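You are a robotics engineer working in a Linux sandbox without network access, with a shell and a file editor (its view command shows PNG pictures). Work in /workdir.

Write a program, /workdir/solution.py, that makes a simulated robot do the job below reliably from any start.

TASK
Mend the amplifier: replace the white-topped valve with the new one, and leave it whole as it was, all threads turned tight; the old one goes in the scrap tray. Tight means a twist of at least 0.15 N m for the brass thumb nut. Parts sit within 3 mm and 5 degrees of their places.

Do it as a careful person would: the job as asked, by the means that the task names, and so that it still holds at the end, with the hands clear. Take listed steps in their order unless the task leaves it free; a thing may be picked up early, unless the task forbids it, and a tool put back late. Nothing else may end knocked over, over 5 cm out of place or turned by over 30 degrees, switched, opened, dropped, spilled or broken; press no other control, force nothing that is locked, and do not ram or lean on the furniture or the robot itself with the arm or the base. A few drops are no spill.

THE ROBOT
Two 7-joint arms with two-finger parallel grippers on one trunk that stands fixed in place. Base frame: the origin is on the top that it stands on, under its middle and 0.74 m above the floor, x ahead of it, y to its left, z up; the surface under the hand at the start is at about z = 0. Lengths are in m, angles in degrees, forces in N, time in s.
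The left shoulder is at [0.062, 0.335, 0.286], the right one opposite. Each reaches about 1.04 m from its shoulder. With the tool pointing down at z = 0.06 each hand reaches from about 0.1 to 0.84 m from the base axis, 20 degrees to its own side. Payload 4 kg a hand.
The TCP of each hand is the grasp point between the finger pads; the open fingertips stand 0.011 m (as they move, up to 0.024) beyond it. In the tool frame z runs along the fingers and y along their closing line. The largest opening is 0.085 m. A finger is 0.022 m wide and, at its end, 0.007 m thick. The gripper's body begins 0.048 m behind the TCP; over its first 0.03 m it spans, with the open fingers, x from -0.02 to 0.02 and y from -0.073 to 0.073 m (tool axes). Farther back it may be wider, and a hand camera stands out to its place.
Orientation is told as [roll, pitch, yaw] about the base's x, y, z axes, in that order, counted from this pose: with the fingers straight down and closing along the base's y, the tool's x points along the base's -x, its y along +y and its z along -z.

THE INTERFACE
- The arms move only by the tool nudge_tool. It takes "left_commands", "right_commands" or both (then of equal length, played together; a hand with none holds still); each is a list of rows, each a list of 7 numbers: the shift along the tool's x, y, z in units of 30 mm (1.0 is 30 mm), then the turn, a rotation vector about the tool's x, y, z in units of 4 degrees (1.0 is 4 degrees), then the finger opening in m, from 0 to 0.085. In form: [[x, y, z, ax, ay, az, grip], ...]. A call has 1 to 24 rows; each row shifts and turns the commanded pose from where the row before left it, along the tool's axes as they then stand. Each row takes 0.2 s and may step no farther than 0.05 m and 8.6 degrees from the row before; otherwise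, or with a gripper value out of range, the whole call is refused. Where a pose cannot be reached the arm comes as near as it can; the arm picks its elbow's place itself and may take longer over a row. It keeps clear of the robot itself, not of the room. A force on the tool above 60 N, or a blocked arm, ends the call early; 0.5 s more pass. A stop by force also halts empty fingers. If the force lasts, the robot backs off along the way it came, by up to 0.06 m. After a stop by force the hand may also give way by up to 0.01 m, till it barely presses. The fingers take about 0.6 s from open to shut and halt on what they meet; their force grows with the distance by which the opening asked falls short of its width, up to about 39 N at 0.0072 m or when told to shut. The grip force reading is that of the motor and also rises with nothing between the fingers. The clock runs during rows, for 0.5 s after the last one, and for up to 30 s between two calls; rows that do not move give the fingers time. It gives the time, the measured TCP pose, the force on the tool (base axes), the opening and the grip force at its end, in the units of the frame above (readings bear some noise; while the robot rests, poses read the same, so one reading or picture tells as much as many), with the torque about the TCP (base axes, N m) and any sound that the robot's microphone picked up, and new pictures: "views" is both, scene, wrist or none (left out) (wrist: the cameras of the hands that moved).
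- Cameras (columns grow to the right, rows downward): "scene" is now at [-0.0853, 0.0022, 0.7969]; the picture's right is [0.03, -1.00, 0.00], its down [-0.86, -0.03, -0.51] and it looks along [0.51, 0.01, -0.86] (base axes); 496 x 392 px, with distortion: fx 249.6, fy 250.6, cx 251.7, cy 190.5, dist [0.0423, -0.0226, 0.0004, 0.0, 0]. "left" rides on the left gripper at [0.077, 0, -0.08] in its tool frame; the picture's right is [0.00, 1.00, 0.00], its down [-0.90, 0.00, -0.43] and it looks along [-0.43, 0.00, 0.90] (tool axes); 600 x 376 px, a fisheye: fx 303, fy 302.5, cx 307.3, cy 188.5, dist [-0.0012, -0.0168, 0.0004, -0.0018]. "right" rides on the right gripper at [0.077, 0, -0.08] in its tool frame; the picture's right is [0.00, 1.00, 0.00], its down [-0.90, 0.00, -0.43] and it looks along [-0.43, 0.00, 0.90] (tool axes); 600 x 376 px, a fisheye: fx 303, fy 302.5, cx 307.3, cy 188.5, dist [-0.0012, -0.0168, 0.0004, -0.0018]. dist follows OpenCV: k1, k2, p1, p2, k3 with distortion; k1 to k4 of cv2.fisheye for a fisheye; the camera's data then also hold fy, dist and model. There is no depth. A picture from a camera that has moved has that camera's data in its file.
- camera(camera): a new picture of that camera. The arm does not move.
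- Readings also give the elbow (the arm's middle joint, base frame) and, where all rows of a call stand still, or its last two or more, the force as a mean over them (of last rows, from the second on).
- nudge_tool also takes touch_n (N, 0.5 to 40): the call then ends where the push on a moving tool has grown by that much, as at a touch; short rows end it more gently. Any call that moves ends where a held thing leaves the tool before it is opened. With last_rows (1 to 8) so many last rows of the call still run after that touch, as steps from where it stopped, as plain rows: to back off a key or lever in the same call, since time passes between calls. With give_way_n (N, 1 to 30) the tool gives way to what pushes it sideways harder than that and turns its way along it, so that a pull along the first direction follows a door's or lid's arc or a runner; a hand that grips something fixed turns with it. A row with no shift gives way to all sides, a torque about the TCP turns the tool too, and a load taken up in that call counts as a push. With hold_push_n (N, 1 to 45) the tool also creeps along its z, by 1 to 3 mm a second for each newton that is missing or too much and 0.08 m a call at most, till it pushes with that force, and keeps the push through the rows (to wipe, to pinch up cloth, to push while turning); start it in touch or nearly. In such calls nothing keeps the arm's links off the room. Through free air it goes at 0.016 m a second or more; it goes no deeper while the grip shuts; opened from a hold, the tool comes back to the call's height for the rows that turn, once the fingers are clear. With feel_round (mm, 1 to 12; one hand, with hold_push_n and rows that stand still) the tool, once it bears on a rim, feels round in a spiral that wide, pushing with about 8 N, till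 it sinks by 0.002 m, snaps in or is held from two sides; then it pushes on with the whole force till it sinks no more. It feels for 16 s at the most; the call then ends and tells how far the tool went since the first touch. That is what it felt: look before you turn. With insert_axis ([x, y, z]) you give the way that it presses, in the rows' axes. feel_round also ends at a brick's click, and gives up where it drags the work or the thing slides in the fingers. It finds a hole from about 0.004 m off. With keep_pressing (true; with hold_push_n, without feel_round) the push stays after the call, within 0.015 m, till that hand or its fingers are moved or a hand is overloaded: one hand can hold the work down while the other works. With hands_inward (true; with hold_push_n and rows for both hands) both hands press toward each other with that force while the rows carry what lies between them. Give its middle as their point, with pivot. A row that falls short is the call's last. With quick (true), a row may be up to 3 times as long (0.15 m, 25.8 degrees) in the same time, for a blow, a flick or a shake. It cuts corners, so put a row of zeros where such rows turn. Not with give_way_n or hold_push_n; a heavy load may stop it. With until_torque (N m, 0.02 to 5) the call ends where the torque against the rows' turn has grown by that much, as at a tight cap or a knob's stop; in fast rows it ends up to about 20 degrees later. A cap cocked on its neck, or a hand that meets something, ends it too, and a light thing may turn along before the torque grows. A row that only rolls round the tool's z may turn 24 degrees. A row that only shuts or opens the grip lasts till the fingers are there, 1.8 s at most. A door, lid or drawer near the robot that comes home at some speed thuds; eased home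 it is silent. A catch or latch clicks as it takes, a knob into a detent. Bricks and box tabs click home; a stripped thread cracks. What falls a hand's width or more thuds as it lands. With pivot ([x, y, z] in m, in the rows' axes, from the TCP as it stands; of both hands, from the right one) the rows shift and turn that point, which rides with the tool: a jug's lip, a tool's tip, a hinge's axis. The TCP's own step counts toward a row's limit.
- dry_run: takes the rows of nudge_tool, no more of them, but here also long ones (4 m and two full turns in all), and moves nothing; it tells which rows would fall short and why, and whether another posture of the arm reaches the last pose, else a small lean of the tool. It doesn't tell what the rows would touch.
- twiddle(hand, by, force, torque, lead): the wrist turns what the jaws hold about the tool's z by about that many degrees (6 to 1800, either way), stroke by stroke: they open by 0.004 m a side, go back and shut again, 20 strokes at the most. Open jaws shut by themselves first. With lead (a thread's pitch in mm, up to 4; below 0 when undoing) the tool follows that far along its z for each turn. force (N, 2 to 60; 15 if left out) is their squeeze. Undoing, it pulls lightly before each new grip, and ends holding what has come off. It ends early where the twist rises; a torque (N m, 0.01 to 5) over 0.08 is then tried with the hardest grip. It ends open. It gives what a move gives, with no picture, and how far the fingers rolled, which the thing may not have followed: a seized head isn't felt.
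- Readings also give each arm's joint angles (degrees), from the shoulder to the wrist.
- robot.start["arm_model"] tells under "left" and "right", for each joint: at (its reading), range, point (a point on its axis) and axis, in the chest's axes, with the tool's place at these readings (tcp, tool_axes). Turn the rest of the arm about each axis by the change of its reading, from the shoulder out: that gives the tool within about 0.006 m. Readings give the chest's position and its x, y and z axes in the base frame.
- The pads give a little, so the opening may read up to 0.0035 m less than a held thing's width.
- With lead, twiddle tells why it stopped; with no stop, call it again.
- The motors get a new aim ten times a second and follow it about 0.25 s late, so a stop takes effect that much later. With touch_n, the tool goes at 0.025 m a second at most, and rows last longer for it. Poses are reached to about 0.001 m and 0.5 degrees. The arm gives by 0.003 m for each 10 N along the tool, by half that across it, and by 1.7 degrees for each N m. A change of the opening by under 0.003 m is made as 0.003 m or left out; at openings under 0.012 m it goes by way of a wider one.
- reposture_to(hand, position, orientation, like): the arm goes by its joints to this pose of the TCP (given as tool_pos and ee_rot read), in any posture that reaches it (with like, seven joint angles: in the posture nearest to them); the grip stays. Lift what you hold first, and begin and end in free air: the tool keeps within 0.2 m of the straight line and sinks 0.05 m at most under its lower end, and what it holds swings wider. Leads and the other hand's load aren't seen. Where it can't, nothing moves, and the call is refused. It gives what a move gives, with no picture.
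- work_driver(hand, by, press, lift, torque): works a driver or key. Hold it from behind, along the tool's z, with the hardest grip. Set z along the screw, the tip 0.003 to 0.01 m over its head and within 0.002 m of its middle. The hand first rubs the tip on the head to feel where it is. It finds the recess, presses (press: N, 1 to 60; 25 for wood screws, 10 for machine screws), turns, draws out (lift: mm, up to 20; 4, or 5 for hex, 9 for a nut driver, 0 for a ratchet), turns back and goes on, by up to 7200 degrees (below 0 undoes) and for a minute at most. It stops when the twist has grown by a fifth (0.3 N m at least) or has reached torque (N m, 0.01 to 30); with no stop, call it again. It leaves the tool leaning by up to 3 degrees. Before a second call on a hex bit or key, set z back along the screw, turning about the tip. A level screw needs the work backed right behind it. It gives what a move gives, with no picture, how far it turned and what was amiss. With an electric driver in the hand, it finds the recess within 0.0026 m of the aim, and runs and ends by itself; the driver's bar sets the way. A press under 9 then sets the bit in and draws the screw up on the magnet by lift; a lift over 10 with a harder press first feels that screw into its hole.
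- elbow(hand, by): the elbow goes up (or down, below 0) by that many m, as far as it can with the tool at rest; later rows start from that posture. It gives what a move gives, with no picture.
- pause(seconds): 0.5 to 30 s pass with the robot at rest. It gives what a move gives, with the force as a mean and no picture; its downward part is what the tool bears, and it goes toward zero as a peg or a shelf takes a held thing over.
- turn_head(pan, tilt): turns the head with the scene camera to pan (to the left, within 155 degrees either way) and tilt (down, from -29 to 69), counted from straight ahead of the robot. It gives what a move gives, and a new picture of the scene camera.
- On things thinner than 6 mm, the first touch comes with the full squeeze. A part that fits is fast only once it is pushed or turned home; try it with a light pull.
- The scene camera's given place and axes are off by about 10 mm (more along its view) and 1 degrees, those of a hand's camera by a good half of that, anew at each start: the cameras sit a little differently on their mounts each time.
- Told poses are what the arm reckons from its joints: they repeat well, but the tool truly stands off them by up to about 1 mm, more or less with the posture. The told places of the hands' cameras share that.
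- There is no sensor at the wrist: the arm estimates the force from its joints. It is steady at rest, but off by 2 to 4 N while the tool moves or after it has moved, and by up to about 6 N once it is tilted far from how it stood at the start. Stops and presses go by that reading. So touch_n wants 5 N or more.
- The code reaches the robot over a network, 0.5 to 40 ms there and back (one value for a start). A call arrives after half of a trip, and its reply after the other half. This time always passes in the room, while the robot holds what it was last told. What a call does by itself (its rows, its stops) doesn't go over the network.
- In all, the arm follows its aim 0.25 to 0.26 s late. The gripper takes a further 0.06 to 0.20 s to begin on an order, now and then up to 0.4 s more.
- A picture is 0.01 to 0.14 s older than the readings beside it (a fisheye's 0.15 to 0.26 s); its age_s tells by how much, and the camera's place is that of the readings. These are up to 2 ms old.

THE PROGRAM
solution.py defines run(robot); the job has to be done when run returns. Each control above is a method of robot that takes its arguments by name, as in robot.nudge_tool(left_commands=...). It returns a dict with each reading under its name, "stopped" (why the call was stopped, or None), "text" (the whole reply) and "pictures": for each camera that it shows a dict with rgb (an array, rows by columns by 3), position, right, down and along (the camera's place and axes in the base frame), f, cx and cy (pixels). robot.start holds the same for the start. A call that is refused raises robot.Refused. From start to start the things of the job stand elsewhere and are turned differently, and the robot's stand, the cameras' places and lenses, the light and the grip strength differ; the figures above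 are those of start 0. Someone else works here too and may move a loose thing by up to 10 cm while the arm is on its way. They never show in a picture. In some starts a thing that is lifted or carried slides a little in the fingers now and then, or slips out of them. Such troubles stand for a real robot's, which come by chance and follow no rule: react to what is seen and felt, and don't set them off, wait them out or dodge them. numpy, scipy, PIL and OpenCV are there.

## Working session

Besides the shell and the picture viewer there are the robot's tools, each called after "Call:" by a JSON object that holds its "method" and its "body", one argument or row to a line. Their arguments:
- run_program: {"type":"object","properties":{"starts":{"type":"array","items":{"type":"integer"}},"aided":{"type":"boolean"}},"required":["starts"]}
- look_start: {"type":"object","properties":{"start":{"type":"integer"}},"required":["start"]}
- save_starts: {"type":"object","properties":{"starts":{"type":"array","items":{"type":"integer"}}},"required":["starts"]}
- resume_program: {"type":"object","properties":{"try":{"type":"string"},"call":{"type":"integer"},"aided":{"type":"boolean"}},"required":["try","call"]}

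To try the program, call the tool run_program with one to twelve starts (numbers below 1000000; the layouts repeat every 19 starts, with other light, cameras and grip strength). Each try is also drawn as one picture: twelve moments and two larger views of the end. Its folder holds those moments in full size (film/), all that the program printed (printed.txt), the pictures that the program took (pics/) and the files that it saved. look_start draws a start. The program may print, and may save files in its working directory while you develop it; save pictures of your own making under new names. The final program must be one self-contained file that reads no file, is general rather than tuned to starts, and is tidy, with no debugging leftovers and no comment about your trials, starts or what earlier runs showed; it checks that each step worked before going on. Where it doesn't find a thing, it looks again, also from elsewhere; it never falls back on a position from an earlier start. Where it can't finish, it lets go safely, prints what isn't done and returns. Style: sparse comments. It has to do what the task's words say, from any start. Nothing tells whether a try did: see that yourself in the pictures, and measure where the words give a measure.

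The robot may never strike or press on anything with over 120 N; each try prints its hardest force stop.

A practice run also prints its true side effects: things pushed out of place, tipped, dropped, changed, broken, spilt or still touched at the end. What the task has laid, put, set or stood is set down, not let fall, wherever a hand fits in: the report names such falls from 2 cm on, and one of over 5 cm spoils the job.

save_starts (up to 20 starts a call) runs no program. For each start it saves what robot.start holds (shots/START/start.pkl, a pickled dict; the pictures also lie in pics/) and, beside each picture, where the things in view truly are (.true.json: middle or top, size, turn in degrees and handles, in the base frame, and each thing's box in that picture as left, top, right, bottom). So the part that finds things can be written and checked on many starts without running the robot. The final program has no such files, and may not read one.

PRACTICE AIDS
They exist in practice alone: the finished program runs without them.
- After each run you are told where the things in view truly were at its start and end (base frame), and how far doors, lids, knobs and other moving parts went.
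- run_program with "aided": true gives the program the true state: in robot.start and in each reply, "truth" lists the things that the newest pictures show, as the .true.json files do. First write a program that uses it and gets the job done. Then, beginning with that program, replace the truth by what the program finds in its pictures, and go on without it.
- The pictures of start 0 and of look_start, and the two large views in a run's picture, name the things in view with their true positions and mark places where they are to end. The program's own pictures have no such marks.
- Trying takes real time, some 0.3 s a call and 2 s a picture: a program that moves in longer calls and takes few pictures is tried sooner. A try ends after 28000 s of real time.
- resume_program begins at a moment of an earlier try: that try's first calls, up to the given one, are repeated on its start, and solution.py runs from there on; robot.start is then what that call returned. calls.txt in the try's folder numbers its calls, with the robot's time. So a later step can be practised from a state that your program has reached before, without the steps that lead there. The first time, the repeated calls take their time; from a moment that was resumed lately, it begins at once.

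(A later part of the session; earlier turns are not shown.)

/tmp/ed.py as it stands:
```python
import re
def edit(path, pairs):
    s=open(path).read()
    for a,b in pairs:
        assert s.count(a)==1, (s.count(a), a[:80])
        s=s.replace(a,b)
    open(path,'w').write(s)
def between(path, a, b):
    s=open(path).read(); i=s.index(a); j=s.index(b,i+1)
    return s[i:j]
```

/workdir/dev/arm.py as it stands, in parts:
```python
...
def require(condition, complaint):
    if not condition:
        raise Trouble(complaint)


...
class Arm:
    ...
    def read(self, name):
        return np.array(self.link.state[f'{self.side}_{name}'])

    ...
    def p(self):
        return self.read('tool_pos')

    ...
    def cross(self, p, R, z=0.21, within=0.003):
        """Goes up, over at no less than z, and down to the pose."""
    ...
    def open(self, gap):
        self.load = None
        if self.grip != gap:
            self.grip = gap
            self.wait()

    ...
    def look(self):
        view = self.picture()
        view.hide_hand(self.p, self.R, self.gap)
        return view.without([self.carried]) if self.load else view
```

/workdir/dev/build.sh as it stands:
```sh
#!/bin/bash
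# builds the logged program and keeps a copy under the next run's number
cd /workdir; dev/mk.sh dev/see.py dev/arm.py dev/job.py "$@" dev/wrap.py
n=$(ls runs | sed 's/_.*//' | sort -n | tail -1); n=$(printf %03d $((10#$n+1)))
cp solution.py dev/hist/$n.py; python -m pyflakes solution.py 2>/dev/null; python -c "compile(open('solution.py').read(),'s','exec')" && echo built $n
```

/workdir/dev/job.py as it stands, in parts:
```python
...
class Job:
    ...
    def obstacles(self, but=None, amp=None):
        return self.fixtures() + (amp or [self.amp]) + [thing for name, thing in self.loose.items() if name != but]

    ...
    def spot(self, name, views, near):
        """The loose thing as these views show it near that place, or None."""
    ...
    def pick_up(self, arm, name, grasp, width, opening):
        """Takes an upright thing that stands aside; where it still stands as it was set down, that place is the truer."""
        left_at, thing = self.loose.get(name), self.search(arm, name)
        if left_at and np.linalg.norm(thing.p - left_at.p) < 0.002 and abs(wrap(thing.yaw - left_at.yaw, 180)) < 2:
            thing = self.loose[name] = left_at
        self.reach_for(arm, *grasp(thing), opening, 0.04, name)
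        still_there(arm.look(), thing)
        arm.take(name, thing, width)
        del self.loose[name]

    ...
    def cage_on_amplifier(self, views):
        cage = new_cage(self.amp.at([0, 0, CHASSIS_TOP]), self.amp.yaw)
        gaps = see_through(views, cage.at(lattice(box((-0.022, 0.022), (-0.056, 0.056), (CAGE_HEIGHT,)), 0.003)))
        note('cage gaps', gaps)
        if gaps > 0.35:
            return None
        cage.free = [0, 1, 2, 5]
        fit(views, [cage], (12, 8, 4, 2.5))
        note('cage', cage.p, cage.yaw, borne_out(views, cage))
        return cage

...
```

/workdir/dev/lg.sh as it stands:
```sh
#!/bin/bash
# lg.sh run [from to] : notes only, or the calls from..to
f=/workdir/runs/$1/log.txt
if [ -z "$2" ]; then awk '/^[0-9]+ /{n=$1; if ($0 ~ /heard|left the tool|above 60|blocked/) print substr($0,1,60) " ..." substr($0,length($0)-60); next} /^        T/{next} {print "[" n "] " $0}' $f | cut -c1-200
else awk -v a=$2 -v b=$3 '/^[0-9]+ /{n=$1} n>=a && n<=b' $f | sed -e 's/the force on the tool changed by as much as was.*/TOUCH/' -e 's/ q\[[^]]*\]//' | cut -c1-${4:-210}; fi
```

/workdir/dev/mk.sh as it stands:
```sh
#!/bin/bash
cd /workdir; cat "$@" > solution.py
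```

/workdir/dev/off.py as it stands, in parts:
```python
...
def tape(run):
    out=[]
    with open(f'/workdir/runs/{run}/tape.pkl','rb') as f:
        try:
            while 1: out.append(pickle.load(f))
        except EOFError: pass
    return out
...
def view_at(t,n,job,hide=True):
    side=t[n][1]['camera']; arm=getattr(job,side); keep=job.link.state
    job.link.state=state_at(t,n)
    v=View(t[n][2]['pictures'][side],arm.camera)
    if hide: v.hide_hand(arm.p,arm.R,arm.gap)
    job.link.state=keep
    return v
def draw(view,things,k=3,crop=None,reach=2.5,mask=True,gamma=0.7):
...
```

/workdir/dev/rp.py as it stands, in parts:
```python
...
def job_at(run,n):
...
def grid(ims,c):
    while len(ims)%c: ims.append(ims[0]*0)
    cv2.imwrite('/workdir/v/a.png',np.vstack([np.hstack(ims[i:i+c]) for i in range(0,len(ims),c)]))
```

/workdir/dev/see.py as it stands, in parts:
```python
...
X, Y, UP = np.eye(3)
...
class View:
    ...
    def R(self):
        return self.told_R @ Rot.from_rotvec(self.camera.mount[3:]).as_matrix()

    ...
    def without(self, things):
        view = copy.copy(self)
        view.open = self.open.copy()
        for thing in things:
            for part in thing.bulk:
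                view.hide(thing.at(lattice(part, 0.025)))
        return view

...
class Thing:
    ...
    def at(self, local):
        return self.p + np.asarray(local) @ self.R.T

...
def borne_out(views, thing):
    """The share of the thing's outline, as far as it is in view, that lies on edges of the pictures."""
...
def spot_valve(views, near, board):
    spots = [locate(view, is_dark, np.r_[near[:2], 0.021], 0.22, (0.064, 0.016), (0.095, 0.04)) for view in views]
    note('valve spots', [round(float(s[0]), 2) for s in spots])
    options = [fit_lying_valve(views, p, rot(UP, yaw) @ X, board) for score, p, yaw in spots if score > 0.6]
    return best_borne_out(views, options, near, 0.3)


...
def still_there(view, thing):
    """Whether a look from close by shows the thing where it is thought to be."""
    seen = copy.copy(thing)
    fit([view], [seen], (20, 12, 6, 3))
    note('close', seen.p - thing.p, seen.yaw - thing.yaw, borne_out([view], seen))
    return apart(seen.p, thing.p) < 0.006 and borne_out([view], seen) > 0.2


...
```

```bash
cd /workdir && cat > dev/stats.py <<'E'
import sys,re,glob,numpy as np,collections
D=collections.defaultdict(list)
num=lambda l:[float(x) for x in re.findall(r'-?\d+\.?\d*(?:e-?\d+)?',l.replace('float32','').replace('float64',''))]
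for pat in sys.argv[1:]:
  for f in sorted(glob.glob(f'/workdir/runs/{pat}*/log.txt')):
    L=open(f).read().split('\n'); ctx=''; best=None; run=f.split('/')[-2]
    for l in L:
        if re.match(r'\d+ ',l): ctx=l; continue
        v=num(l); add=lambda k,x:D[k].append((x,run+':'+ctx.split(' ')[0]))
        if l.startswith('best ['): best=v[4]
        elif l.startswith('found '): add('share '+re.match(r'found ([a-z ]+)',l)[1],best)
        elif l.startswith('amp ['): add('share amp',best)
        elif l.startswith('valve ['): add('share valve close',best)
        elif l.startswith('close ['):
            k='tray' if 'scrap' in ctx else 'cage' if 'cage' in ctx else 'nut'
            add('close shift '+k,np.hypot(v[0],v[1])*1000); add('close share '+k,v[-1])
        elif l.startswith('cage gaps'): add('gaps on' if v[0]<0.35 else 'gaps off',v[0])
        elif l.startswith('cage ['): add('cage z',v[2]*1000)
        elif l.startswith('nut ['): add('nut on' if v[-1]>0.4 else 'nut off',v[-1])
        elif l.startswith('domes'): add('dome ratio',v[1]/v[0]); add('dome white',v[1])
        elif l.startswith('red behind'): add('behind stands' if v[0]<0.3 else 'behind empty',v[0])
        elif l.startswith('top level'): add(re.match(r'[a-z ]+',l)[0],v[0])
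        elif l.startswith('dark in'): add('dark in tray',v[0])
        elif l.startswith('amp still'): add('amp still',v[0])
        elif l.startswith('nut out'): add('nut out',v[0])
        elif l.startswith('lying place'): add('lying place',v[0])
        elif l.startswith('ridge'): add('ridge seated' if 'key_error' in ctx else 'ridge held',v[0])
        elif l.startswith('held'): add('held support',num(l.split('] ')[2])[-2] if 0 else num(l)[-5])
        elif l.startswith('calibrate'): add('cal board',v[0]); add('cal chassis',v[1]); add('cal nut',v[3])
for k in sorted(D):
    x=sorted(D[k]); print(f'{k:22s} n={len(x):3d} min {x[0][0]:.2f} ({x[0][1]}) 10% {x[len(x)//10][0]:.2f} med {x[len(x)//2][0]:.2f} max {x[-1][0]:.2f} ({x[-1][1]})')
E
python dev/stats.py 024; dev/lg.sh 024_start9 | tail -32; dev/lg.sh 024_start7 | grep -A22 TROUBLE
```

```text
amp still              n=  7 min 0.51 (024_start7:310) 10% 0.51 med 0.54 max 0.59 (024_start17:322)
behind stands          n=  7 min 0.01 (024_start13:197) 10% 0.01 med 0.01 max 0.01 (024_start16:144)
cage z                 n= 21 min 65.90 (024_start7:120) 10% 66.00 med 66.70 max 67.20 (024_start16:122)
cal board              n= 32 min 467.00 (024_start15:127) 10% 512.00 med 539.00 max 608.00 (024_start17:50)
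cal chassis            n= 32 min 144.00 (024_start15:151) 10% 162.00 med 396.00 max 463.00 (024_start17:50)
cal nut                n= 32 min 0.00 (024_start15:100) 10% 4.00 med 140.00 max 161.00 (024_start14:128)
close share cage       n=  7 min 0.29 (024_start9:307) 10% 0.29 med 0.43 max 0.47 (024_start6:307)
close share nut        n=  9 min 0.00 (024_start9:348) 10% 0.00 med 1.00 max 1.00 (024_start9:399)
close share tray       n=  7 min 0.49 (024_start13:242) 10% 0.49 med 0.55 max 0.74 (024_start16:189)
close shift cage       n=  7 min 0.10 (024_start18:308) 10% 0.10 med 0.78 max 1.40 (024_start6:307)
close shift nut        n=  9 min 0.00 (024_start9:348) 10% 0.00 med 1.68 max 2.44 (024_start6:348)
close shift tray       n=  7 min 2.38 (024_start6:191) 10% 2.38 med 2.61 max 2.97 (024_start16:189)
dark in tray           n=  7 min 1.00 (024_start13:246) 10% 1.00 med 1.00 max 1.00 (024_start9:196)
dome ratio             n=  7 min 3.38 (024_start17:149) 10% 3.38 med 3.63 max 4.20 (024_start9:148)
dome white             n=  7 min 154.49 (024_start9:148) 10% 154.49 med 171.68 max 200.27 (024_start17:149)
gaps off               n=  7 min 0.57 (024_start17:300) 10% 0.57 med 0.62 max 0.66 (024_start6:294)
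gaps on                n= 21 min 0.08 (024_start17:127) 10% 0.09 med 0.11 max 0.24 (024_start18:394)
held support           n= 20 min 217.00 (024_start17:270) 10% 251.00 med 331.00 max 355.00 (024_start6:264)
lying place            n=  7 min 1.00 (024_start13:235) 10% 1.00 med 1.00 max 1.00 (024_start9:185)
nut off                n=  9 min 0.00 (024_start13:386) 10% 0.00 med 0.00 max 0.00 (024_start9:387)
nut on                 n= 14 min 0.62 (024_start7:382) 10% 0.65 med 0.74 max 0.90 (024_start6:387)
nut out                n=  7 min 0.03 (024_start7:374) 10% 0.03 med 0.17 max 0.59 (024_start17:401)
ridge held             n= 20 min 63.48 (024_start7:264) 10% 72.92 med 104.65 max 147.30 (024_start9:240)
share amp              n= 65 min 0.27 (024_start16:58) 10% 0.31 med 0.36 max 0.47 (024_start9:274)
share cage             n=  7 min 0.58 (024_start13:353) 10% 0.58 med 0.62 max 0.76 (024_start9:301)
share new valve        n=  8 min 0.36 (024_start18:206) 10% 0.36 med 0.53 max 0.58 (024_start9:203)
share nut              n=  9 min 1.00 (024_start13:392) 10% 1.00 med 1.00 max 1.00 (024_start9:393)
share tray             n=  7 min 0.66 (024_start16:182) 10% 0.66 med 0.79 max 0.86 (024_start17:186)
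share valve close      n=  8 min 0.36 (024_start7:236) 10% 0.36 med 0.50 max 0.54 (024_start13:262)
top level new valve    n= 24 min 30.24 (024_start18:49) 10% 39.62 med 52.68 max 107.13 (024_start7:207)
[330] cage [ 0.2213 -0.0098  0.0669] 0.1377803936698879 0.38170347003154576
[336] best [ 0.2502 -0.0093  0.0325  0.0607] [0.34 0.34 0.34 0.34 0.34 0.34]
[336] amp [ 0.2217 -0.0093  0.    ] 0.05201720481913341 [0.38 0.31]
[336] nut [ 0.2217 -0.0093  0.1498] 0 0.0
[342] best [ 0.2975 -0.2012  0.0155  0.    ] [1. 1. 1. 1. 1. 1.]
[342] found nut [ 0.2975 -0.2012  0.0155] 0.0 0.0 [ 0.2972 -0.2011  0.0155  0.    ]
[348] close [0. 0. 0.] 0.0 0.0
[349] TROUBLE the left hand shut to 0.0000 m instead of 0.0252 m
[358] best [ 0.2503 -0.0094  0.0325  0.0869] [0.37 0.37 0.37 0.37 0.37 0.37]
[358] amp [ 0.2218 -0.0095  0.    ] 0.08131866309664057 [0.42 0.31]
[358] nut [ 0.2218 -0.0095  0.1498] 0 0.0
[364] best [ 0.3483 -0.168   0.0155  0.    ] [1. 1. 1. 1. 1. 1.]
[370] best [ 0.3482 -0.1681  0.0155  0.    ] [1. 1. 1. 1. 1. 1.]
[370] found nut [ 0.3482 -0.1681  0.0155] 0.0 0.0 [ 0.2972 -0.2011  0.0155  0.    ]
[376] close [-0.0005  0.0016  0.    ] 0.0 1.0
378 676.2 look_round.cross.rise.move L9  [348.9,-167.9,122.7 ...ing left the tool; the commanded pose is now the measured one
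[378] TROUBLE the nut slipped out of the left hand
[387] best [ 0.2501 -0.0093  0.0325  0.0863] [0.34 0.34 0.34 0.34 0.34 0.34]
[387] amp [ 0.2216 -0.0094  0.    ] 0.0787709519653504 [0.28 0.41]
[387] nut [ 0.2216 -0.0094  0.1498] 0 0.0
[393] best [ 0.3417 -0.1678  0.0155  0.    ] [1. 1. 1. 1. 1. 1.]
[393] found nut [ 0.3417 -0.1678  0.0155] 0.0 0.0 [ 0.3489 -0.1676  0.1019  0.1   ]
[399] close [-0.001   0.0013  0.    ] 0.0 1.0
[407] best [ 0.2502 -0.0094  0.0325  0.0815] [0.4 0.4 0.4 0.4 0.4 0.4]
[407] amp [ 0.2217 -0.0094  0.    ] 0.07992747877185655 [0.43 0.37]
[429] nut out 0.053333333333333226
[436] best [ 0.2503 -0.0091  0.0325  0.1005] [0.36 0.36 0.36 0.36 0.36 0.36]
[436] amp [ 0.2218 -0.0091  0.    ] 0.10087172570896231 [0.3  0.43]
[436] nut [ 0.2221 -0.009   0.145 ] 36 0.6538461538461539
[436] cage gaps 0.19429527334433006
[436] cage [ 0.2213 -0.0095  0.0668] 0.16173768183085907 0.32413793103448274
[437] cpu 27.0917029
[213] TROUBLE the new valve slipped out of the left hand
[221] valve spots [0.79, 0.9]
[221] best [  0.1445  -0.109    0.0157 -74.3241] [0.52]
[221] top level new valve 56.19145393371582
[227] valve spots [0.96, 0.95]
[227] best [  0.1447  -0.1091   0.0157 -74.9229] [0.45]
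[227] top level new valve 44.06145222981771
[227] found new valve [ 0.1447 -0.1091  0.0157] -74.9228708829917 -74.92287088299172 [   0.17     -0.1973    0.1626 -127.7036]
[227] grasp 0.024 -1 28 -2.8200000000000003
[236] valve spots [0.94]
[236] best [  0.1462  -0.1083   0.0157 -75.0539] [0.36]
[236] top level new valve 61.86175791422526
[236] valve [ 0.1462 -0.1083  0.0157] -75.05391128796006
[236] grasp 0.024 -1 8 -2.8200000000000003
[264] ridge (np.float32(63.476166), np.float64(210.32258638536672))
[264] held [ 0.0008 -0.0004  0.0659] [-0.0324  0.0054 -0.9995] -74.20400887626725 210.32258638536672 [317, 82] [0.3304 0.006  0.2673]
[264] off -14.51197788566941
[273] best [0.3    0.039  0.0325 0.0622] [0.44 0.44 0.43 0.43 0.43 0.43]
[273] amp [0.2715 0.0389 0.    ] 0.06359486333671319 [0.55 0.34]
280 534.4 fit_new_valve.insert.wait L10 {'hold_push_n': 32}  ...5] F[-6.4,5.0,32.8] g28.1 q[55,26,-4,111,4,44,44] heard: snap
[290] best [0.2999 0.0389 0.0325 0.1309] [0.37 0.37 0.37 0.37 0.37 0.37]
[290] amp [0.2714 0.0389 0.    ] 0.13087753160777202 [0.32 0.44]
[290] cage gaps 0.6224174513753536
```

```bash
cd /workdir && cat > /tmp/p.py <<'E'
exec(open('/tmp/ed.py').read())
edit('dev/job.py',[("        still_there(arm.look(), thing)\n","        require(still_there(arm.look(), thing), f'the {name} is not where it was')\n"),("gaps > 0.35","gaps > 0.4")])
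edit('dev/see.py',[("borne_out([view], seen) > 0.2","borne_out([view], seen) > 0.15")])
E
python /tmp/p.py; cat > dev/t12.py <<'E'
# lying valve: accuracy of the fits against truth, replayed with the present code
exec(open('/workdir/dev/rp.py').read())
import re,sys
ims=[]
for run in sys.argv[1:]:
    t=tape(run); L=open(f'/workdir/runs/{run}/log.txt').read().split('\n'); cams=[]; out=[]; j=None; last=None
    for l in L:
        m=re.match(r'(\d+)  .*picture',l)
        if m: cams.append(int(m[1]))
        if l.startswith('valve spots') and cams[-1]>60:
            k=l.count(',')+1; ns=cams[-k:]
            j=job_at(run,ns[-1]-1); vs=[view_at(t,n,j) for n in ns]; arm=getattr(j,t[ns[-1]][1]['camera'])
            tr=[x for x in t[ns[-1]][2]['truth'] if 'valve' in x['name'] and 'centre' in x and x.get('tilt',0)>60 and x['centre'][1]<j.amp.p[1]+0.1]
            if not tr: continue
            c=np.array(tr[0]['centre']); name='new valve'
            f=j.spot(name,vs,c)
            if not f: out.append(f'{ns[-1]}/{k}: none'); ims.append(cv2.resize(draw(vs[-1],[],2,(c,75)),(300,300))); continue
            e=(f.at([0,0,0.0415])-c)*1000; a=f.R[:,2]; sh=borne_out([v.without(j.obstacles(name)) for v in vs],f)
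            out.append(f'{ns[-1]}/{k}: al {e@a:.1f} ac {e@np.cross(UP,a):.1f} s{sh:.2f}')
            if abs(e@np.cross(UP,a))>2 or abs(e@a)>3.5: ims.append(cv2.resize(draw(vs[-1].without(j.obstacles(name)),[f],2,(c,75)),(300,300)))
    print(run,out)
if ims: grid(ims[:12],4)
E
python dev/t12.py 022_start{6,7,8,11,12} 024_start{7,13,16,17,18}
```

```text
022_start6 ['204/2: al -0.2 ac -0.7 s0.50', '213/1: al 1.5 ac 1.2 s0.50']
022_start7 ['201/2: al -0.3 ac 0.7 s0.57', '211/1: al 1.2 ac -1.0 s0.53']
022_start8 ['201/2: al 0.5 ac -2.1 s0.57', '212/1: al 1.4 ac 0.8 s0.49']
022_start11 ['204/2: al 0.4 ac -0.1 s0.48', '213/1: al 2.9 ac 1.9 s0.40', '221/2: al 0.1 ac 1.6 s0.54', '225/1: al 2.1 ac 2.3 s0.48']
022_start12 ['203/2: al 0.5 ac 0.2 s0.54', '212/1: al 1.7 ac 1.0 s0.53']
024_start7 ['197/2: al -0.5 ac 0.1 s0.53', '207/1: al 1.3 ac -0.7 s0.51', '221/2: al 0.9 ac -0.7 s0.50', '227/2: al 0.9 ac -0.6 s0.45', '236/1: al 0.6 ac 1.1 s0.36']
024_start13 ['100/4: al -0.4 ac 0.4 s0.34', '100/4: al -0.4 ac 0.4 s0.34', '253/2: al 1.2 ac 1.0 s0.54', '262/1: al -0.4 ac 0.0 s0.54']
024_start16 ['200/2: al 0.7 ac -1.0 s0.54', '210/1: al 0.9 ac 0.8 s0.48']
024_start17 ['204/2: al -2.2 ac 1.7 s0.50', '214/1: al 0.3 ac 0.0 s0.51']
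024_start18 ['206/2: al -0.7 ac 1.8 s0.35', '215/1: al 0.0 ac 0.2 s0.35']
```

```bash
cd /workdir && sed -i 's/best_borne_out(views, options, near, 0.3)/best_borne_out(views, options, near, 0.25)/' dev/see.py && dev/build.sh
```

```text
built 026
```

Call:
{"method": "run_program", "body": {
  "starts": [14,15,100,101,102,103,104,105,106,107,108,109],
  "aided": true
}}

```text
start 14: the program ran to its end; ended at 859 s after 405 calls; force stops 0; side effects: none; picture: runs/026_start14/film.png
truly, at the start (base frame, m): black valve cage middle [0.271, 0.04, 0.105], turned -90.0 degrees; valve middle [0.271, 0.074, 0.097], turned -90.0 degrees; valve middle [0.304, -0.22, 0.025], turned 3.0 degrees; brass thumb nut middle [0.271, 0.04, 0.152], turned -90.0 degrees; white-topped valve middle [0.271, 0.006, 0.097], turned -90.0 degrees; scrap tray top [0.235, 0.245, 0.013], turned -90.0 degrees; valve amplifier middle [0.299, 0.04, 0.084], turned -90.0 degrees; amplifier leaflet middle [0.539, 0.106, 0.133], turned -90.0 degrees; scrap tray middle [0.235, 0.245, 0.021], turned -90.0 degrees
truly, at the end (base frame, m): black valve cage middle [0.271, 0.041, 0.105], turned -90.0 degrees; valve middle [0.271, 0.074, 0.097], turned -90.0 degrees; valve middle [0.271, 0.006, 0.097], turned -89.0 degrees; brass thumb nut middle [0.271, 0.04, 0.151], turned 101.0 degrees; white-topped valve middle [0.232, 0.243, 0.028], turned 16.0 degrees; scrap tray top [0.235, 0.245, 0.013], turned -90.0 degrees; valve amplifier middle [0.299, 0.04, 0.084], turned -90.0 degrees; blue parts board middle [0.295, 0.04, 0.013], turned -90.0 degrees; amplifier leaflet middle [0.539, 0.106, 0.133], turned -90.0 degrees; scrap tray middle [0.235, 0.245, 0.021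], turned -90.0 degrees
Done.

start 15: the program ran to its end; ended at 836 s after 415 calls; force stops 0; side effects: none; picture: runs/026_start15/film.png
truly, at the start (base frame, m): black valve cage middle [0.271, 0.04, 0.105], turned -90.0 degrees; valve middle [0.271, 0.074, 0.097], turned -90.0 degrees; valve middle [0.305, -0.219, 0.025], turned 87.0 degrees; brass thumb nut middle [0.271, 0.04, 0.152], turned -90.0 degrees; white-topped valve middle [0.271, 0.006, 0.097], turned -90.0 degrees; scrap tray top [0.235, 0.245, 0.013], turned -90.0 degrees; valve amplifier middle [0.299, 0.04, 0.084], turned -90.0 degrees; scrap tray middle [0.235, 0.245, 0.021], turned -90.0 degrees; amplifier leaflet middle [0.553, 0.092, 0.133], turned -91.0 degrees
truly, at the end (base frame, m): black valve cage middle [0.271, 0.04, 0.105], turned -90.0 degrees; valve middle [0.271, 0.074, 0.097], turned -90.0 degrees; valve middle [0.271, 0.006, 0.097], turned -89.0 degrees; brass thumb nut middle [0.271, 0.04, 0.151], turned 94.0 degrees; white-topped valve middle [0.234, 0.245, 0.028], turned 16.0 degrees; scrap tray top [0.235, 0.245, 0.013], turned -90.0 degrees; valve amplifier middle [0.299, 0.04, 0.084], turned -90.0 degrees; blue parts board middle [0.295, 0.04, 0.013], turned -90.0 degrees; amplifier leaflet middle [0.553, 0.092, 0.133], turned -91.0 degrees; scrap tray middle [0.235, 0.245, 0.021], turned -90.0 degrees
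Done.

start 100: the program ran to its end; ended at 929 s after 424 calls; force stops 0; side effects: none; picture: runs/026_start100/film.png
truly, at the start (base frame, m): black valve cage middle [0.321, -0.01, 0.105], turned -90.0 degrees; valve middle [0.321, 0.024, 0.097], turned -90.0 degrees; valve middle [0.185, -0.227, 0.015], turned -24.0 degrees; brass thumb nut middle [0.321, -0.01, 0.152], turned -90.0 degrees; white-topped valve middle [0.321, -0.044, 0.097], turned -90.0 degrees; scrap tray top [0.285, 0.195, 0.013], turned -90.0 degrees; valve amplifier middle [0.349, -0.01, 0.084], turned -90.0 degrees; scrap tray middle [0.285, 0.195, 0.021], turned -90.0 degrees; amplifier leaflet middle [0.603, -0.002, 0.133], turned -89.0 degrees; blue parts board middle [0.345, -0.01, 0.013], turned -90.0 degrees
truly, at the end (base frame, m): black valve cage middle [0.322, -0.01, 0.105], turned -90.0 degrees; valve middle [0.321, 0.024, 0.097], turned -90.0 degrees; valve middle [0.321, -0.044, 0.097], turned -89.0 degrees; brass thumb nut middle [0.321, -0.01, 0.151], turned -1.0 degrees; white-topped valve middle [0.284, 0.193, 0.028], turned 16.0 degrees; scrap tray top [0.285, 0.195, 0.013], turned -90.0 degrees; valve amplifier middle [0.349, -0.01, 0.084], turned -90.0 degrees; blue parts board middle [0.345, -0.01, 0.013], turned -90.0 degrees; amplifier leaflet middle [0.603, -0.002, 0.133], turned -89.0 degrees; scrap tray middle [0.285, 0.195, 0.021], turned -90.0 degrees
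refit_nut: the nut is not where it was
Done.

start 101: the program ran to its end; ended at 1058 s after 448 calls; force stops 0; side effects: none; picture: runs/026_start101/film.png
truly, at the start (base frame, m): black valve cage middle [0.221, -0.01, 0.105], turned -90.0 degrees; valve middle [0.221, 0.024, 0.097], turned -90.0 degrees; valve middle [0.278, -0.212, 0.025], turned -137.0 degrees; brass thumb nut middle [0.221, -0.01, 0.152], turned -90.0 degrees; white-topped valve middle [0.221, -0.044, 0.097], turned -90.0 degrees; scrap tray top [0.185, 0.195, 0.013], turned -90.0 degrees; amplifier leaflet middle [0.501, -0.007, 0.133], turned -91.0 degrees; valve amplifier middle [0.249, -0.01, 0.084], turned -90.0 degrees; blue parts board middle [0.245, -0.01, 0.013], turned -90.0 degrees; scrap tray middle [0.185, 0.195, 0.021], turned -90.0 degrees
truly, at the end (base frame, m): black valve cage middle [0.221, -0.01, 0.105], turned -90.0 degrees; valve middle [0.221, 0.024, 0.097], turned -90.0 degrees; valve middle [0.221, -0.044, 0.097], turned -90.0 degrees; brass thumb nut middle [0.221, -0.01, 0.151], turned 0.0 degrees; white-topped valve middle [0.183, 0.192, 0.028], turned 16.0 degrees; scrap tray top [0.185, 0.195, 0.013], turned -90.0 degrees; valve amplifier middle [0.249, -0.01, 0.084], turned -90.0 degrees; blue parts board middle [0.245, -0.01, 0.013], turned -90.0 degrees; amplifier leaflet middle [0.501, -0.007, 0.133], turned -91.0 degrees; scrap tray middle [0.185, 0.195, 0.021], turned -90.0 degrees
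refit_nut: the nut did not come tight
Done.

start 102: the program ran to its end; ended at 992 s after 466 calls; force stops 0; side effects: none; picture: runs/026_start102/film.png
truly, at the start (base frame, m): black valve cage middle [0.271, 0.04, 0.105], turned -90.0 degrees; valve middle [0.271, 0.074, 0.097], turned -90.0 degrees; valve middle [0.177, -0.204, 0.025], turned -57.0 degrees; brass thumb nut middle [0.271, 0.04, 0.152], turned -90.0 degrees; white-topped valve middle [0.271, 0.006, 0.097], turned -90.0 degrees; scrap tray top [0.235, 0.245, 0.013], turned -90.0 degrees; amplifier leaflet middle [0.563, 0.015, 0.133], turned -91.0 degrees; valve amplifier middle [0.299, 0.04, 0.084], turned -90.0 degrees; blue parts board middle [0.295, 0.04, 0.013], turned -90.0 degrees; scrap tray middle [0.235, 0.245, 0.021], turned -90.0 degrees
truly, at the end (base frame, m): black valve cage middle [0.272, 0.04, 0.105], turned -90.0 degrees; valve middle [0.271, 0.074, 0.097], turned -90.0 degrees; valve middle [0.271, 0.006, 0.097], turned -89.0 degrees; brass thumb nut middle [0.271, 0.04, 0.151], turned 96.0 degrees; white-topped valve middle [0.234, 0.242, 0.028], turned 16.0 degrees; scrap tray top [0.235, 0.245, 0.013], turned -90.0 degrees; valve amplifier middle [0.299, 0.04, 0.084], turned -90.0 degrees; blue parts board middle [0.295, 0.04, 0.013], turned -90.0 degrees; scrap tray middle [0.235, 0.245, 0.021], turned -90.0 degrees; amplifier leaflet middle [0.563, 0.015, 0.133], turned -91.0 degrees
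refit_nut: the nut slipped out of the left hand
Done.

start 103: the program ran to its end; ended at 620 s after 340 calls; force stops 0; side effects: none; picture: runs/026_start103/film.png
truly, at the start (base frame, m): black valve cage middle [0.271, 0.04, 0.105], turned -90.0 degrees; valve middle [0.271, 0.074, 0.097], turned -90.0 degrees; valve middle [0.155, -0.219, 0.021], turned 139.0 degrees; brass thumb nut middle [0.271, 0.04, 0.152], turned -90.0 degrees; white-topped valve middle [0.271, 0.006, 0.097], turned -90.0 degrees; scrap tray top [0.235, 0.245, 0.013], turned -90.0 degrees; amplifier leaflet middle [0.552, 0.061, 0.133], turned -92.0 degrees; valve amplifier middle [0.299, 0.04, 0.084], turned -90.0 degrees; scrap tray middle [0.235, 0.245, 0.021], turned -90.0 degrees; blue parts board middle [0.295, 0.04, 0.013], turned -90.0 degrees
truly, at the end (base frame, m): black valve cage middle [0.271, 0.04, 0.105], turned -90.0 degrees; valve middle [0.271, 0.074, 0.097], turned -90.0 degrees; valve middle [0.155, -0.219, 0.021], turned 132.0 degrees; brass thumb nut middle [0.327, -0.1, 0.022], turned 6.0 degrees; white-topped valve middle [0.271, 0.006, 0.097], turned -90.0 degrees; scrap tray top [0.235, 0.245, 0.013], turned -90.0 degrees
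remove_nut: the nut slipped out of the left hand
remove_nut: the nut was not found
remove_nut: the nut was not found
remove_nut: the nut was not found
Not done: remove nut, remove cage, scrap old valve, fit new valve, square new valve, refit cage, refit nut, finish

start 104: the program ran to its end; ended at 934 s after 417 calls; force stops 0; side effects: none; picture: runs/026_start104/film.png
truly, at the start (base frame, m): black valve cage middle [0.221, -0.01, 0.105], turned -90.0 degrees; valve middle [0.221, 0.024, 0.097], turned -90.0 degrees; valve middle [0.259, -0.344, 0.015], turned 156.0 degrees; brass thumb nut middle [0.221, -0.01, 0.152], turned -90.0 degrees; white-topped valve middle [0.221, -0.044, 0.097], turned -90.0 degrees; scrap tray top [0.185, 0.195, 0.013], turned -90.0 degrees; valve amplifier middle [0.249, -0.01, 0.084], turned -90.0 degrees; amplifier leaflet middle [0.509, -0.087, 0.133], turned -90.0 degrees; scrap tray middle [0.185, 0.195, 0.021], turned -90.0 degrees; blue parts board middle [0.245, -0.01, 0.013], turned -90.0 degrees
truly, at the end (base frame, m): black valve cage middle [0.221, -0.01, 0.105], turned -90.0 degrees; valve middle [0.221, 0.024, 0.097], turned -90.0 degrees; valve middle [0.221, -0.044, 0.097], turned -89.0 degrees; brass thumb nut middle [0.221, -0.01, 0.151], turned -1.0 degrees; white-topped valve middle [0.184, 0.195, 0.028], turned 16.0 degrees; scrap tray top [0.185, 0.195, 0.013], turned -90.0 degrees; valve amplifier middle [0.249, -0.01, 0.084], turned -90.0 degrees; blue parts board middle [0.245, -0.01, 0.013], turned -90.0 degrees; scrap tray middle [0.185, 0.195, 0.021], turned -90.0 degrees; amplifier leaflet middle [0.509, -0.087, 0.133], turned -90.0 degrees
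refit_cage: the fingers met something beside the cage
Done.

start 105: the program ran to its end; ended at 913 s after 411 calls; force stops 0; side effects: none; picture: runs/026_start105/film.png
truly, at the start (base frame, m): black valve cage middle [0.271, 0.04, 0.105], turned -90.0 degrees; valve middle [0.271, 0.074, 0.097], turned -90.0 degrees; valve middle [0.173, -0.228, 0.024], turned 177.0 degrees; brass thumb nut middle [0.271, 0.04, 0.152], turned -90.0 degrees; white-topped valve middle [0.271, 0.006, 0.097], turned -90.0 degrees; scrap tray top [0.235, 0.245, 0.013], turned -90.0 degrees; valve amplifier middle [0.299, 0.04, 0.084], turned -90.0 degrees; amplifier leaflet middle [0.549, -0.001, 0.133], turned -87.0 degrees; scrap tray middle [0.235, 0.245, 0.021], turned -90.0 degrees; blue parts board middle [0.295, 0.04, 0.013], turned -90.0 degrees
truly, at the end (base frame, m): black valve cage middle [0.271, 0.04, 0.105], turned -90.0 degrees; valve middle [0.271, 0.074, 0.097], turned -90.0 degrees; valve middle [0.271, 0.006, 0.097], turned -89.0 degrees; brass thumb nut middle [0.271, 0.04, 0.151], turned 93.0 degrees; white-topped valve middle [0.233, 0.241, 0.028], turned 15.0 degrees; scrap tray top [0.235, 0.245, 0.013], turned -90.0 degrees; valve amplifier middle [0.299, 0.04, 0.084], turned -90.0 degrees; blue parts board middle [0.295, 0.04, 0.013], turned -90.0 degrees; amplifier leaflet middle [0.549, -0.001, 0.133], turned -87.0 degrees; scrap tray middle [0.235, 0.245, 0.021], turned -90.0 degrees
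refit_cage: the fingers met something beside the cage
Done.

start 106: the program ran to its end; ended at 861 s after 406 calls; force stops 0; side effects: none; picture: runs/026_start106/film.png
truly, at the start (base frame, m): black valve cage middle [0.271, -0.06, 0.105], turned -90.0 degrees; valve middle [0.271, -0.026, 0.097], turned -90.0 degrees; valve middle [0.276, -0.253, 0.025], turned 117.0 degrees; brass thumb nut middle [0.271, -0.06, 0.152], turned -90.0 degrees; white-topped valve middle [0.271, -0.094, 0.097], turned -90.0 degrees; scrap tray top [0.235, 0.145, 0.013], turned -90.0 degrees; valve amplifier middle [0.299, -0.06, 0.084], turned -90.0 degrees; amplifier leaflet middle [0.555, -0.045, 0.133], turned -87.0 degrees
truly, at the end (base frame, m): black valve cage middle [0.272, -0.06, 0.105], turned -90.0 degrees; valve middle [0.271, -0.026, 0.097], turned -90.0 degrees; valve middle [0.271, -0.094, 0.097], turned -89.0 degrees; brass thumb nut middle [0.271, -0.06, 0.151], turned 3.0 degrees; white-topped valve middle [0.234, 0.144, 0.028], turned 16.0 degrees; scrap tray top [0.235, 0.145, 0.013], turned -90.0 degrees; valve amplifier middle [0.299, -0.06, 0.084], turned -90.0 degrees; blue parts board middle [0.295, -0.06, 0.013], turned -90.0 degrees; amplifier leaflet middle [0.555, -0.045, 0.133], turned -87.0 degrees; scrap tray middle [0.235, 0.145, 0.021], turned -90.0 degrees
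Done.

start 107: the program ran to its end; ended at 883 s after 399 calls; force stops 0; side effects: none; picture: runs/026_start107/film.png
truly, at the start (base frame, m): black valve cage middle [0.221, -0.01, 0.105], turned -90.0 degrees; valve middle [0.221, 0.024, 0.097], turned -90.0 degrees; valve middle [0.232, -0.226, 0.025], turned -133.0 degrees; brass thumb nut middle [0.221, -0.01, 0.152], turned -90.0 degrees; white-topped valve middle [0.221, -0.044, 0.097], turned -90.0 degrees; scrap tray top [0.185, 0.195, 0.013], turned -90.0 degrees; valve amplifier middle [0.249, -0.01, 0.084], turned -90.0 degrees; amplifier leaflet middle [0.507, 0.023, 0.133], turned -90.0 degrees; blue parts board middle [0.245, -0.01, 0.013], turned -90.0 degrees; scrap tray middle [0.185, 0.195, 0.021], turned -90.0 degrees
truly, at the end (base frame, m): black valve cage middle [0.22, -0.01, 0.105], turned -90.0 degrees; valve middle [0.22, 0.024, 0.097], turned -90.0 degrees; valve middle [0.22, -0.044, 0.097], turned -89.0 degrees; brass thumb nut middle [0.22, -0.01, 0.151], turned 0.0 degrees; white-topped valve middle [0.184, 0.194, 0.028], turned 16.0 degrees; scrap tray top [0.185, 0.195, 0.013], turned -90.0 degrees; valve amplifier middle [0.248, -0.01, 0.084], turned -90.0 degrees; blue parts board middle [0.245, -0.01, 0.013], turned -90.0 degrees; scrap tray middle [0.185, 0.195, 0.021], turned -90.0 degrees; amplifier leaflet middle [0.507, 0.023, 0.133], turned -90.0 degrees
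Done.

start 108: the program ran to its end; ended at 933 s after 433 calls; force stops 0; side effects: none; picture: runs/026_start108/film.png
truly, at the start (base frame, m): black valve cage middle [0.271, -0.11, 0.105], turned -90.0 degrees; valve middle [0.271, -0.076, 0.097], turned -90.0 degrees; valve middle [0.292, -0.354, 0.025], turned -151.0 degrees; brass thumb nut middle [0.271, -0.11, 0.152], turned -90.0 degrees; white-topped valve middle [0.271, -0.144, 0.097], turned -90.0 degrees; scrap tray top [0.235, 0.095, 0.013], turned -90.0 degrees; valve amplifier middle [0.299, -0.11, 0.084], turned -90.0 degrees; amplifier leaflet middle [0.546, -0.141, 0.133], turned -88.0 degrees
truly, at the end (base frame, m): black valve cage middle [0.271, -0.11, 0.105], turned -90.0 degrees; valve middle [0.271, -0.076, 0.097], turned -90.0 degrees; valve middle [0.271, -0.144, 0.097], turned -91.0 degrees; brass thumb nut middle [0.271, -0.11, 0.151], turned 11.0 degrees; white-topped valve middle [0.233, 0.093, 0.028], turned 6.0 degrees; scrap tray top [0.235, 0.095, 0.013], turned -90.0 degrees; valve amplifier middle [0.299, -0.11, 0.084], turned -90.0 degrees; blue parts board middle [0.295, -0.11, 0.013], turned -90.0 degrees; amplifier leaflet middle [0.546, -0.141, 0.133], turned -88.0 degrees; scrap tray middle [0.235, 0.095, 0.021], turned -90.0 degrees
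refit_cage: the cage slipped out of the left hand
refit_nut: the nut slipped out of the left hand
Done.

start 109: the program ran to its end; ended at 890 s after 393 calls; force stops 0; side effects: none; picture: runs/026_start109/film.png
truly, at the start (base frame, m): black valve cage middle [0.271, 0.04, 0.105], turned -90.0 degrees; valve middle [0.271, 0.074, 0.097], turned -90.0 degrees; valve middle [0.304, -0.22, 0.025], turned 3.0 degrees; brass thumb nut middle [0.271, 0.04, 0.152], turned -90.0 degrees; white-topped valve middle [0.271, 0.006, 0.097], turned -90.0 degrees; scrap tray top [0.235, 0.245, 0.013], turned -90.0 degrees; valve amplifier middle [0.299, 0.04, 0.084], turned -90.0 degrees; amplifier leaflet middle [0.539, 0.105, 0.133], turned -90.0 degrees; scrap tray middle [0.235, 0.245, 0.021], turned -90.0 degrees; blue parts board middle [0.295, 0.04, 0.013], turned -90.0 degrees
truly, at the end (base frame, m): black valve cage middle [0.271, 0.041, 0.105], turned -90.0 degrees; valve middle [0.271, 0.074, 0.097], turned -90.0 degrees; valve middle [0.271, 0.006, 0.097], turned -89.0 degrees; brass thumb nut middle [0.271, 0.04, 0.151], turned 98.0 degrees; white-topped valve middle [0.234, 0.244, 0.028], turned 15.0 degrees; scrap tray top [0.235, 0.245, 0.013], turned -90.0 degrees; valve amplifier middle [0.299, 0.04, 0.084], turned -90.0 degrees; blue parts board middle [0.295, 0.04, 0.013], turned -90.0 degrees; amplifier leaflet middle [0.539, 0.105, 0.133], turned -90.0 degrees; scrap tray middle [0.235, 0.245, 0.021], turned -90.0 degrees
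finish: the amplifier is not whole
Done.
```

```bash
cd /workdir; python dev/stats.py 026 | cut -c1-130; dev/lg.sh 026_start109 | tail -12; for s in 104 105; do dev/lg.sh 026_start$s | grep -B3 -A6 TROUBLE | grep -v "^.... *\(best\|amp\)"; done; grep -h "key error" runs/026_*/log.txt | cut -c1-60 | tr '\n' ';'
```

```text
amp still              n= 11 min 0.48 (026_start102:351) 10% 0.50 med 0.54 max 0.57 (026_start14:318)
behind stands          n= 11 min 0.01 (026_start101:145) 10% 0.01 med 0.01 max 0.02 (026_start100:150)
cage z                 n= 34 min 65.70 (026_start15:414) 10% 66.00 med 66.70 max 70.50 (026_start109:384)
cal board              n= 24 min 503.00 (026_start104:25) 10% 533.00 med 564.00 max 594.00 (026_start105:25)
cal chassis            n= 24 min 360.00 (026_start15:25) 10% 375.00 med 413.00 max 479.00 (026_start108:27)
cal nut                n= 24 min 91.00 (026_start105:49) 10% 100.00 med 133.00 max 187.00 (026_start105:25)
close share cage       n= 12 min 0.25 (026_start107:313) 10% 0.28 med 0.34 max 0.52 (026_start100:317)
close share nut        n= 14 min 0.00 (026_start100:356) 10% 0.59 med 0.95 max 1.00 (026_start108:398)
close share tray       n= 11 min 0.45 (026_start100:195) 10% 0.47 med 0.51 max 0.77 (026_start108:192)
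close shift cage       n= 12 min 0.10 (026_start108:308) 10% 0.22 med 0.98 max 1.80 (026_start14:310)
close shift nut        n= 14 min 0.00 (026_start100:356) 10% 0.41 med 1.61 max 2.69 (026_start107:359)
close shift tray       n= 11 min 1.28 (026_start102:188) 10% 2.25 med 2.64 max 3.81 (026_start106:193)
dark in tray           n= 11 min 1.00 (026_start100:199) 10% 1.00 med 1.00 max 1.00 (026_start15:192)
dome ratio             n= 11 min 3.21 (026_start14:144) 10% 3.44 med 3.68 max 4.35 (026_start100:150)
dome white             n= 11 min 134.05 (026_start102:142) 10% 138.02 med 157.39 max 185.37 (026_start108:148)
gaps off               n= 14 min 0.58 (026_start109:298) 10% 0.60 med 0.64 max 0.66 (026_start107:301)
gaps on                n= 34 min 0.07 (026_start109:122) 10% 0.08 med 0.11 max 0.23 (026_start108:432)
held support           n= 33 min 235.00 (026_start14:239) 10% 279.00 med 330.00 max 367.00 (026_start102:263)
lying place            n= 11 min 1.00 (026_start100:188) 10% 1.00 med 1.00 max 1.00 (026_start15:181)
nut off                n= 17 min 0.00 (026_start100:342) 10% 0.00 med 0.00 max 0.00 (026_start15:335)
nut on                 n= 25 min 0.59 (026_start102:465) 10% 0.59 med 0.71 max 0.83 (026_start108:432)
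nut out                n= 11 min -1.64 (026_start101:439) 10% 0.02 med 0.09 max 0.44 (026_start15:404)
ridge held             n= 33 min 64.86 (026_start102:167) 10% 67.42 med 112.81 max 149.28 (026_start14:239)
ridge seated           n= 26 min 48.96 (026_start104:288) 10% 53.11 med 69.93 max 123.28 (026_start108:288)
share amp              n=111 min 0.26 (026_start105:58) 10% 0.28 med 0.34 max 0.47 (026_start102:272)
share cage             n= 14 min 0.45 (026_start105:327) 10% 0.58 med 0.68 max 0.85 (026_start100:309)
share new valve        n= 11 min 0.38 (026_start15:199) 10% 0.46 med 0.53 max 0.62 (026_start105:203)
share nut              n= 14 min 0.59 (026_start107:352) 10% 0.65 med 1.00 max 1.00 (026_start15:341)
share tray             n= 11 min 0.58 (026_start102:181) 10% 0.66 med 0.78 max 0.86 (026_start14:182)
share valve close      n= 11 min 0.41 (026_start15:208) 10% 0.45 med 0.47 max 0.55 (026_start105:212)
top level new valve    n= 34 min 14.48 (026_start15:49) 10% 36.55 med 52.40 max 120.80 (026_start108:208)
[384] best [0.2983 0.0415 0.0325 0.2199] [0.31 0.31 0.31 0.31 0.31 0.31]
[384] amp [0.2698 0.0414 0.    ] 0.22608247308138724 [0.24 0.38]
[384] nut [0.2703 0.0411 0.145 ] 35 0.6153846153846154
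[384] cage gaps 0.1859818828029159
[384] cage [0.272  0.0419 0.0705] 0.2930499836501543 0.32989690721649484
[384] TROUBLE the amplifier is not whole
[392] best [0.2984 0.0414 0.0325 0.2034] [0.3 0.3 0.3 0.3 0.3 0.3]
[392] amp [0.2699 0.0413 0.    ] 0.2038836227933951 [0.4  0.22]
[392] nut [0.2698 0.0416 0.145 ] 32 0.6923076923076923
[392] cage gaps 0.179057091500977
[392] cage [0.2703 0.0419 0.0673] 0.22321835105272841 0.3465346534653465
[393] cpu 31.467868196
[298] cage gaps 0.641955379311365
[304] best [0.3259 0.1817 0.049  0.0083] [0.58 0.57 0.41 0.35 0.21 0.12 0.11 0.1  0.09]
[304] found cage [0.3259 0.1817 0.049 ] 0.008292282685065261 0.0 [0.3263 0.1814 0.049  0.1184]
[309] TROUBLE the fingers met something beside the cage
[317] best [ 0.249  -0.0104  0.0325  0.1606] [0.37 0.37 0.37 0.37 0.37 0.36]
[317] amp [ 0.2205 -0.0105  0.    ] 0.16830540901127652 [0.29 0.45]
[317] cage gaps 0.6607460671354651
[323] best [0.2642 0.1812 0.049  0.9637] [0.51 0.48 0.48 0.19 0.15 0.09 0.06 0.02 0.  ]
[329] best [0.2647 0.1802 0.049  1.0104] [0.61 0.59 0.52 0.48 0.46 0.42 0.42 0.4  0.33]
[329] found cage [0.2647 0.1802 0.049 ] 1.0104073055528418 0.0 [0.3263 0.1814 0.049  0.1184]
[301] cage gaps 0.5954173942406972
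[307] best [ 0.3788  0.2401  0.049  -0.3194] [0.61 0.61 0.47 0.18 0.15 0.13 0.11 0.1  0.09]
[307] found cage [0.3788 0.2401 0.049 ] -0.31939459215071064 0.0 [ 0.3784  0.239   0.049  -0.0449]
[313] TROUBLE the fingers met something beside the cage
[321] best [0.3002 0.04   0.0325 0.1005] [0.35 0.35 0.35 0.35 0.35 0.35]
[321] amp [0.2717 0.04   0.    ] 0.10206537412140404 [0.26 0.45]
[321] cage gaps 0.6175790887988073
[327] best [ 0.325   0.2488  0.049  -4.1228] [0.45 0.37 0.3  0.25 0.22 0.09 0.05 0.01 0.  ]
[327] found cage [0.325  0.2488 0.049 ] -4.122844725947084 0.0 [ 0.3784  0.239   0.049  -0.0449]
[332] close [0.0014 0.0007 0.    ] 1.4041916077156213 0.28
key error 1.0521289874896809 -0.49386261904828643;key error -0.06438119033398948 -0.2324984654001696;key error 7.009105104327034 -0.1918653138413049;key error 3.599753670673067 -0.1616914608896991;key error 0.39411320804134675 -0.14228055828908737;key error 1.2782913776744067 0.674737057968656;key error 0.9927152719583034 -0.5872064367335952;key error 0.6921147263631724 0.40146067587028256;key error 0.48239260744699664 -0.7606428449307714;key error -1.029391532293971 0.021254484697237785;key error 0.5354568062945191 0.012903842726530002;key error 0.4137599812851249 -0.35519473769073784;key error 1.7205007848494347 0.9082658162026576;
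```

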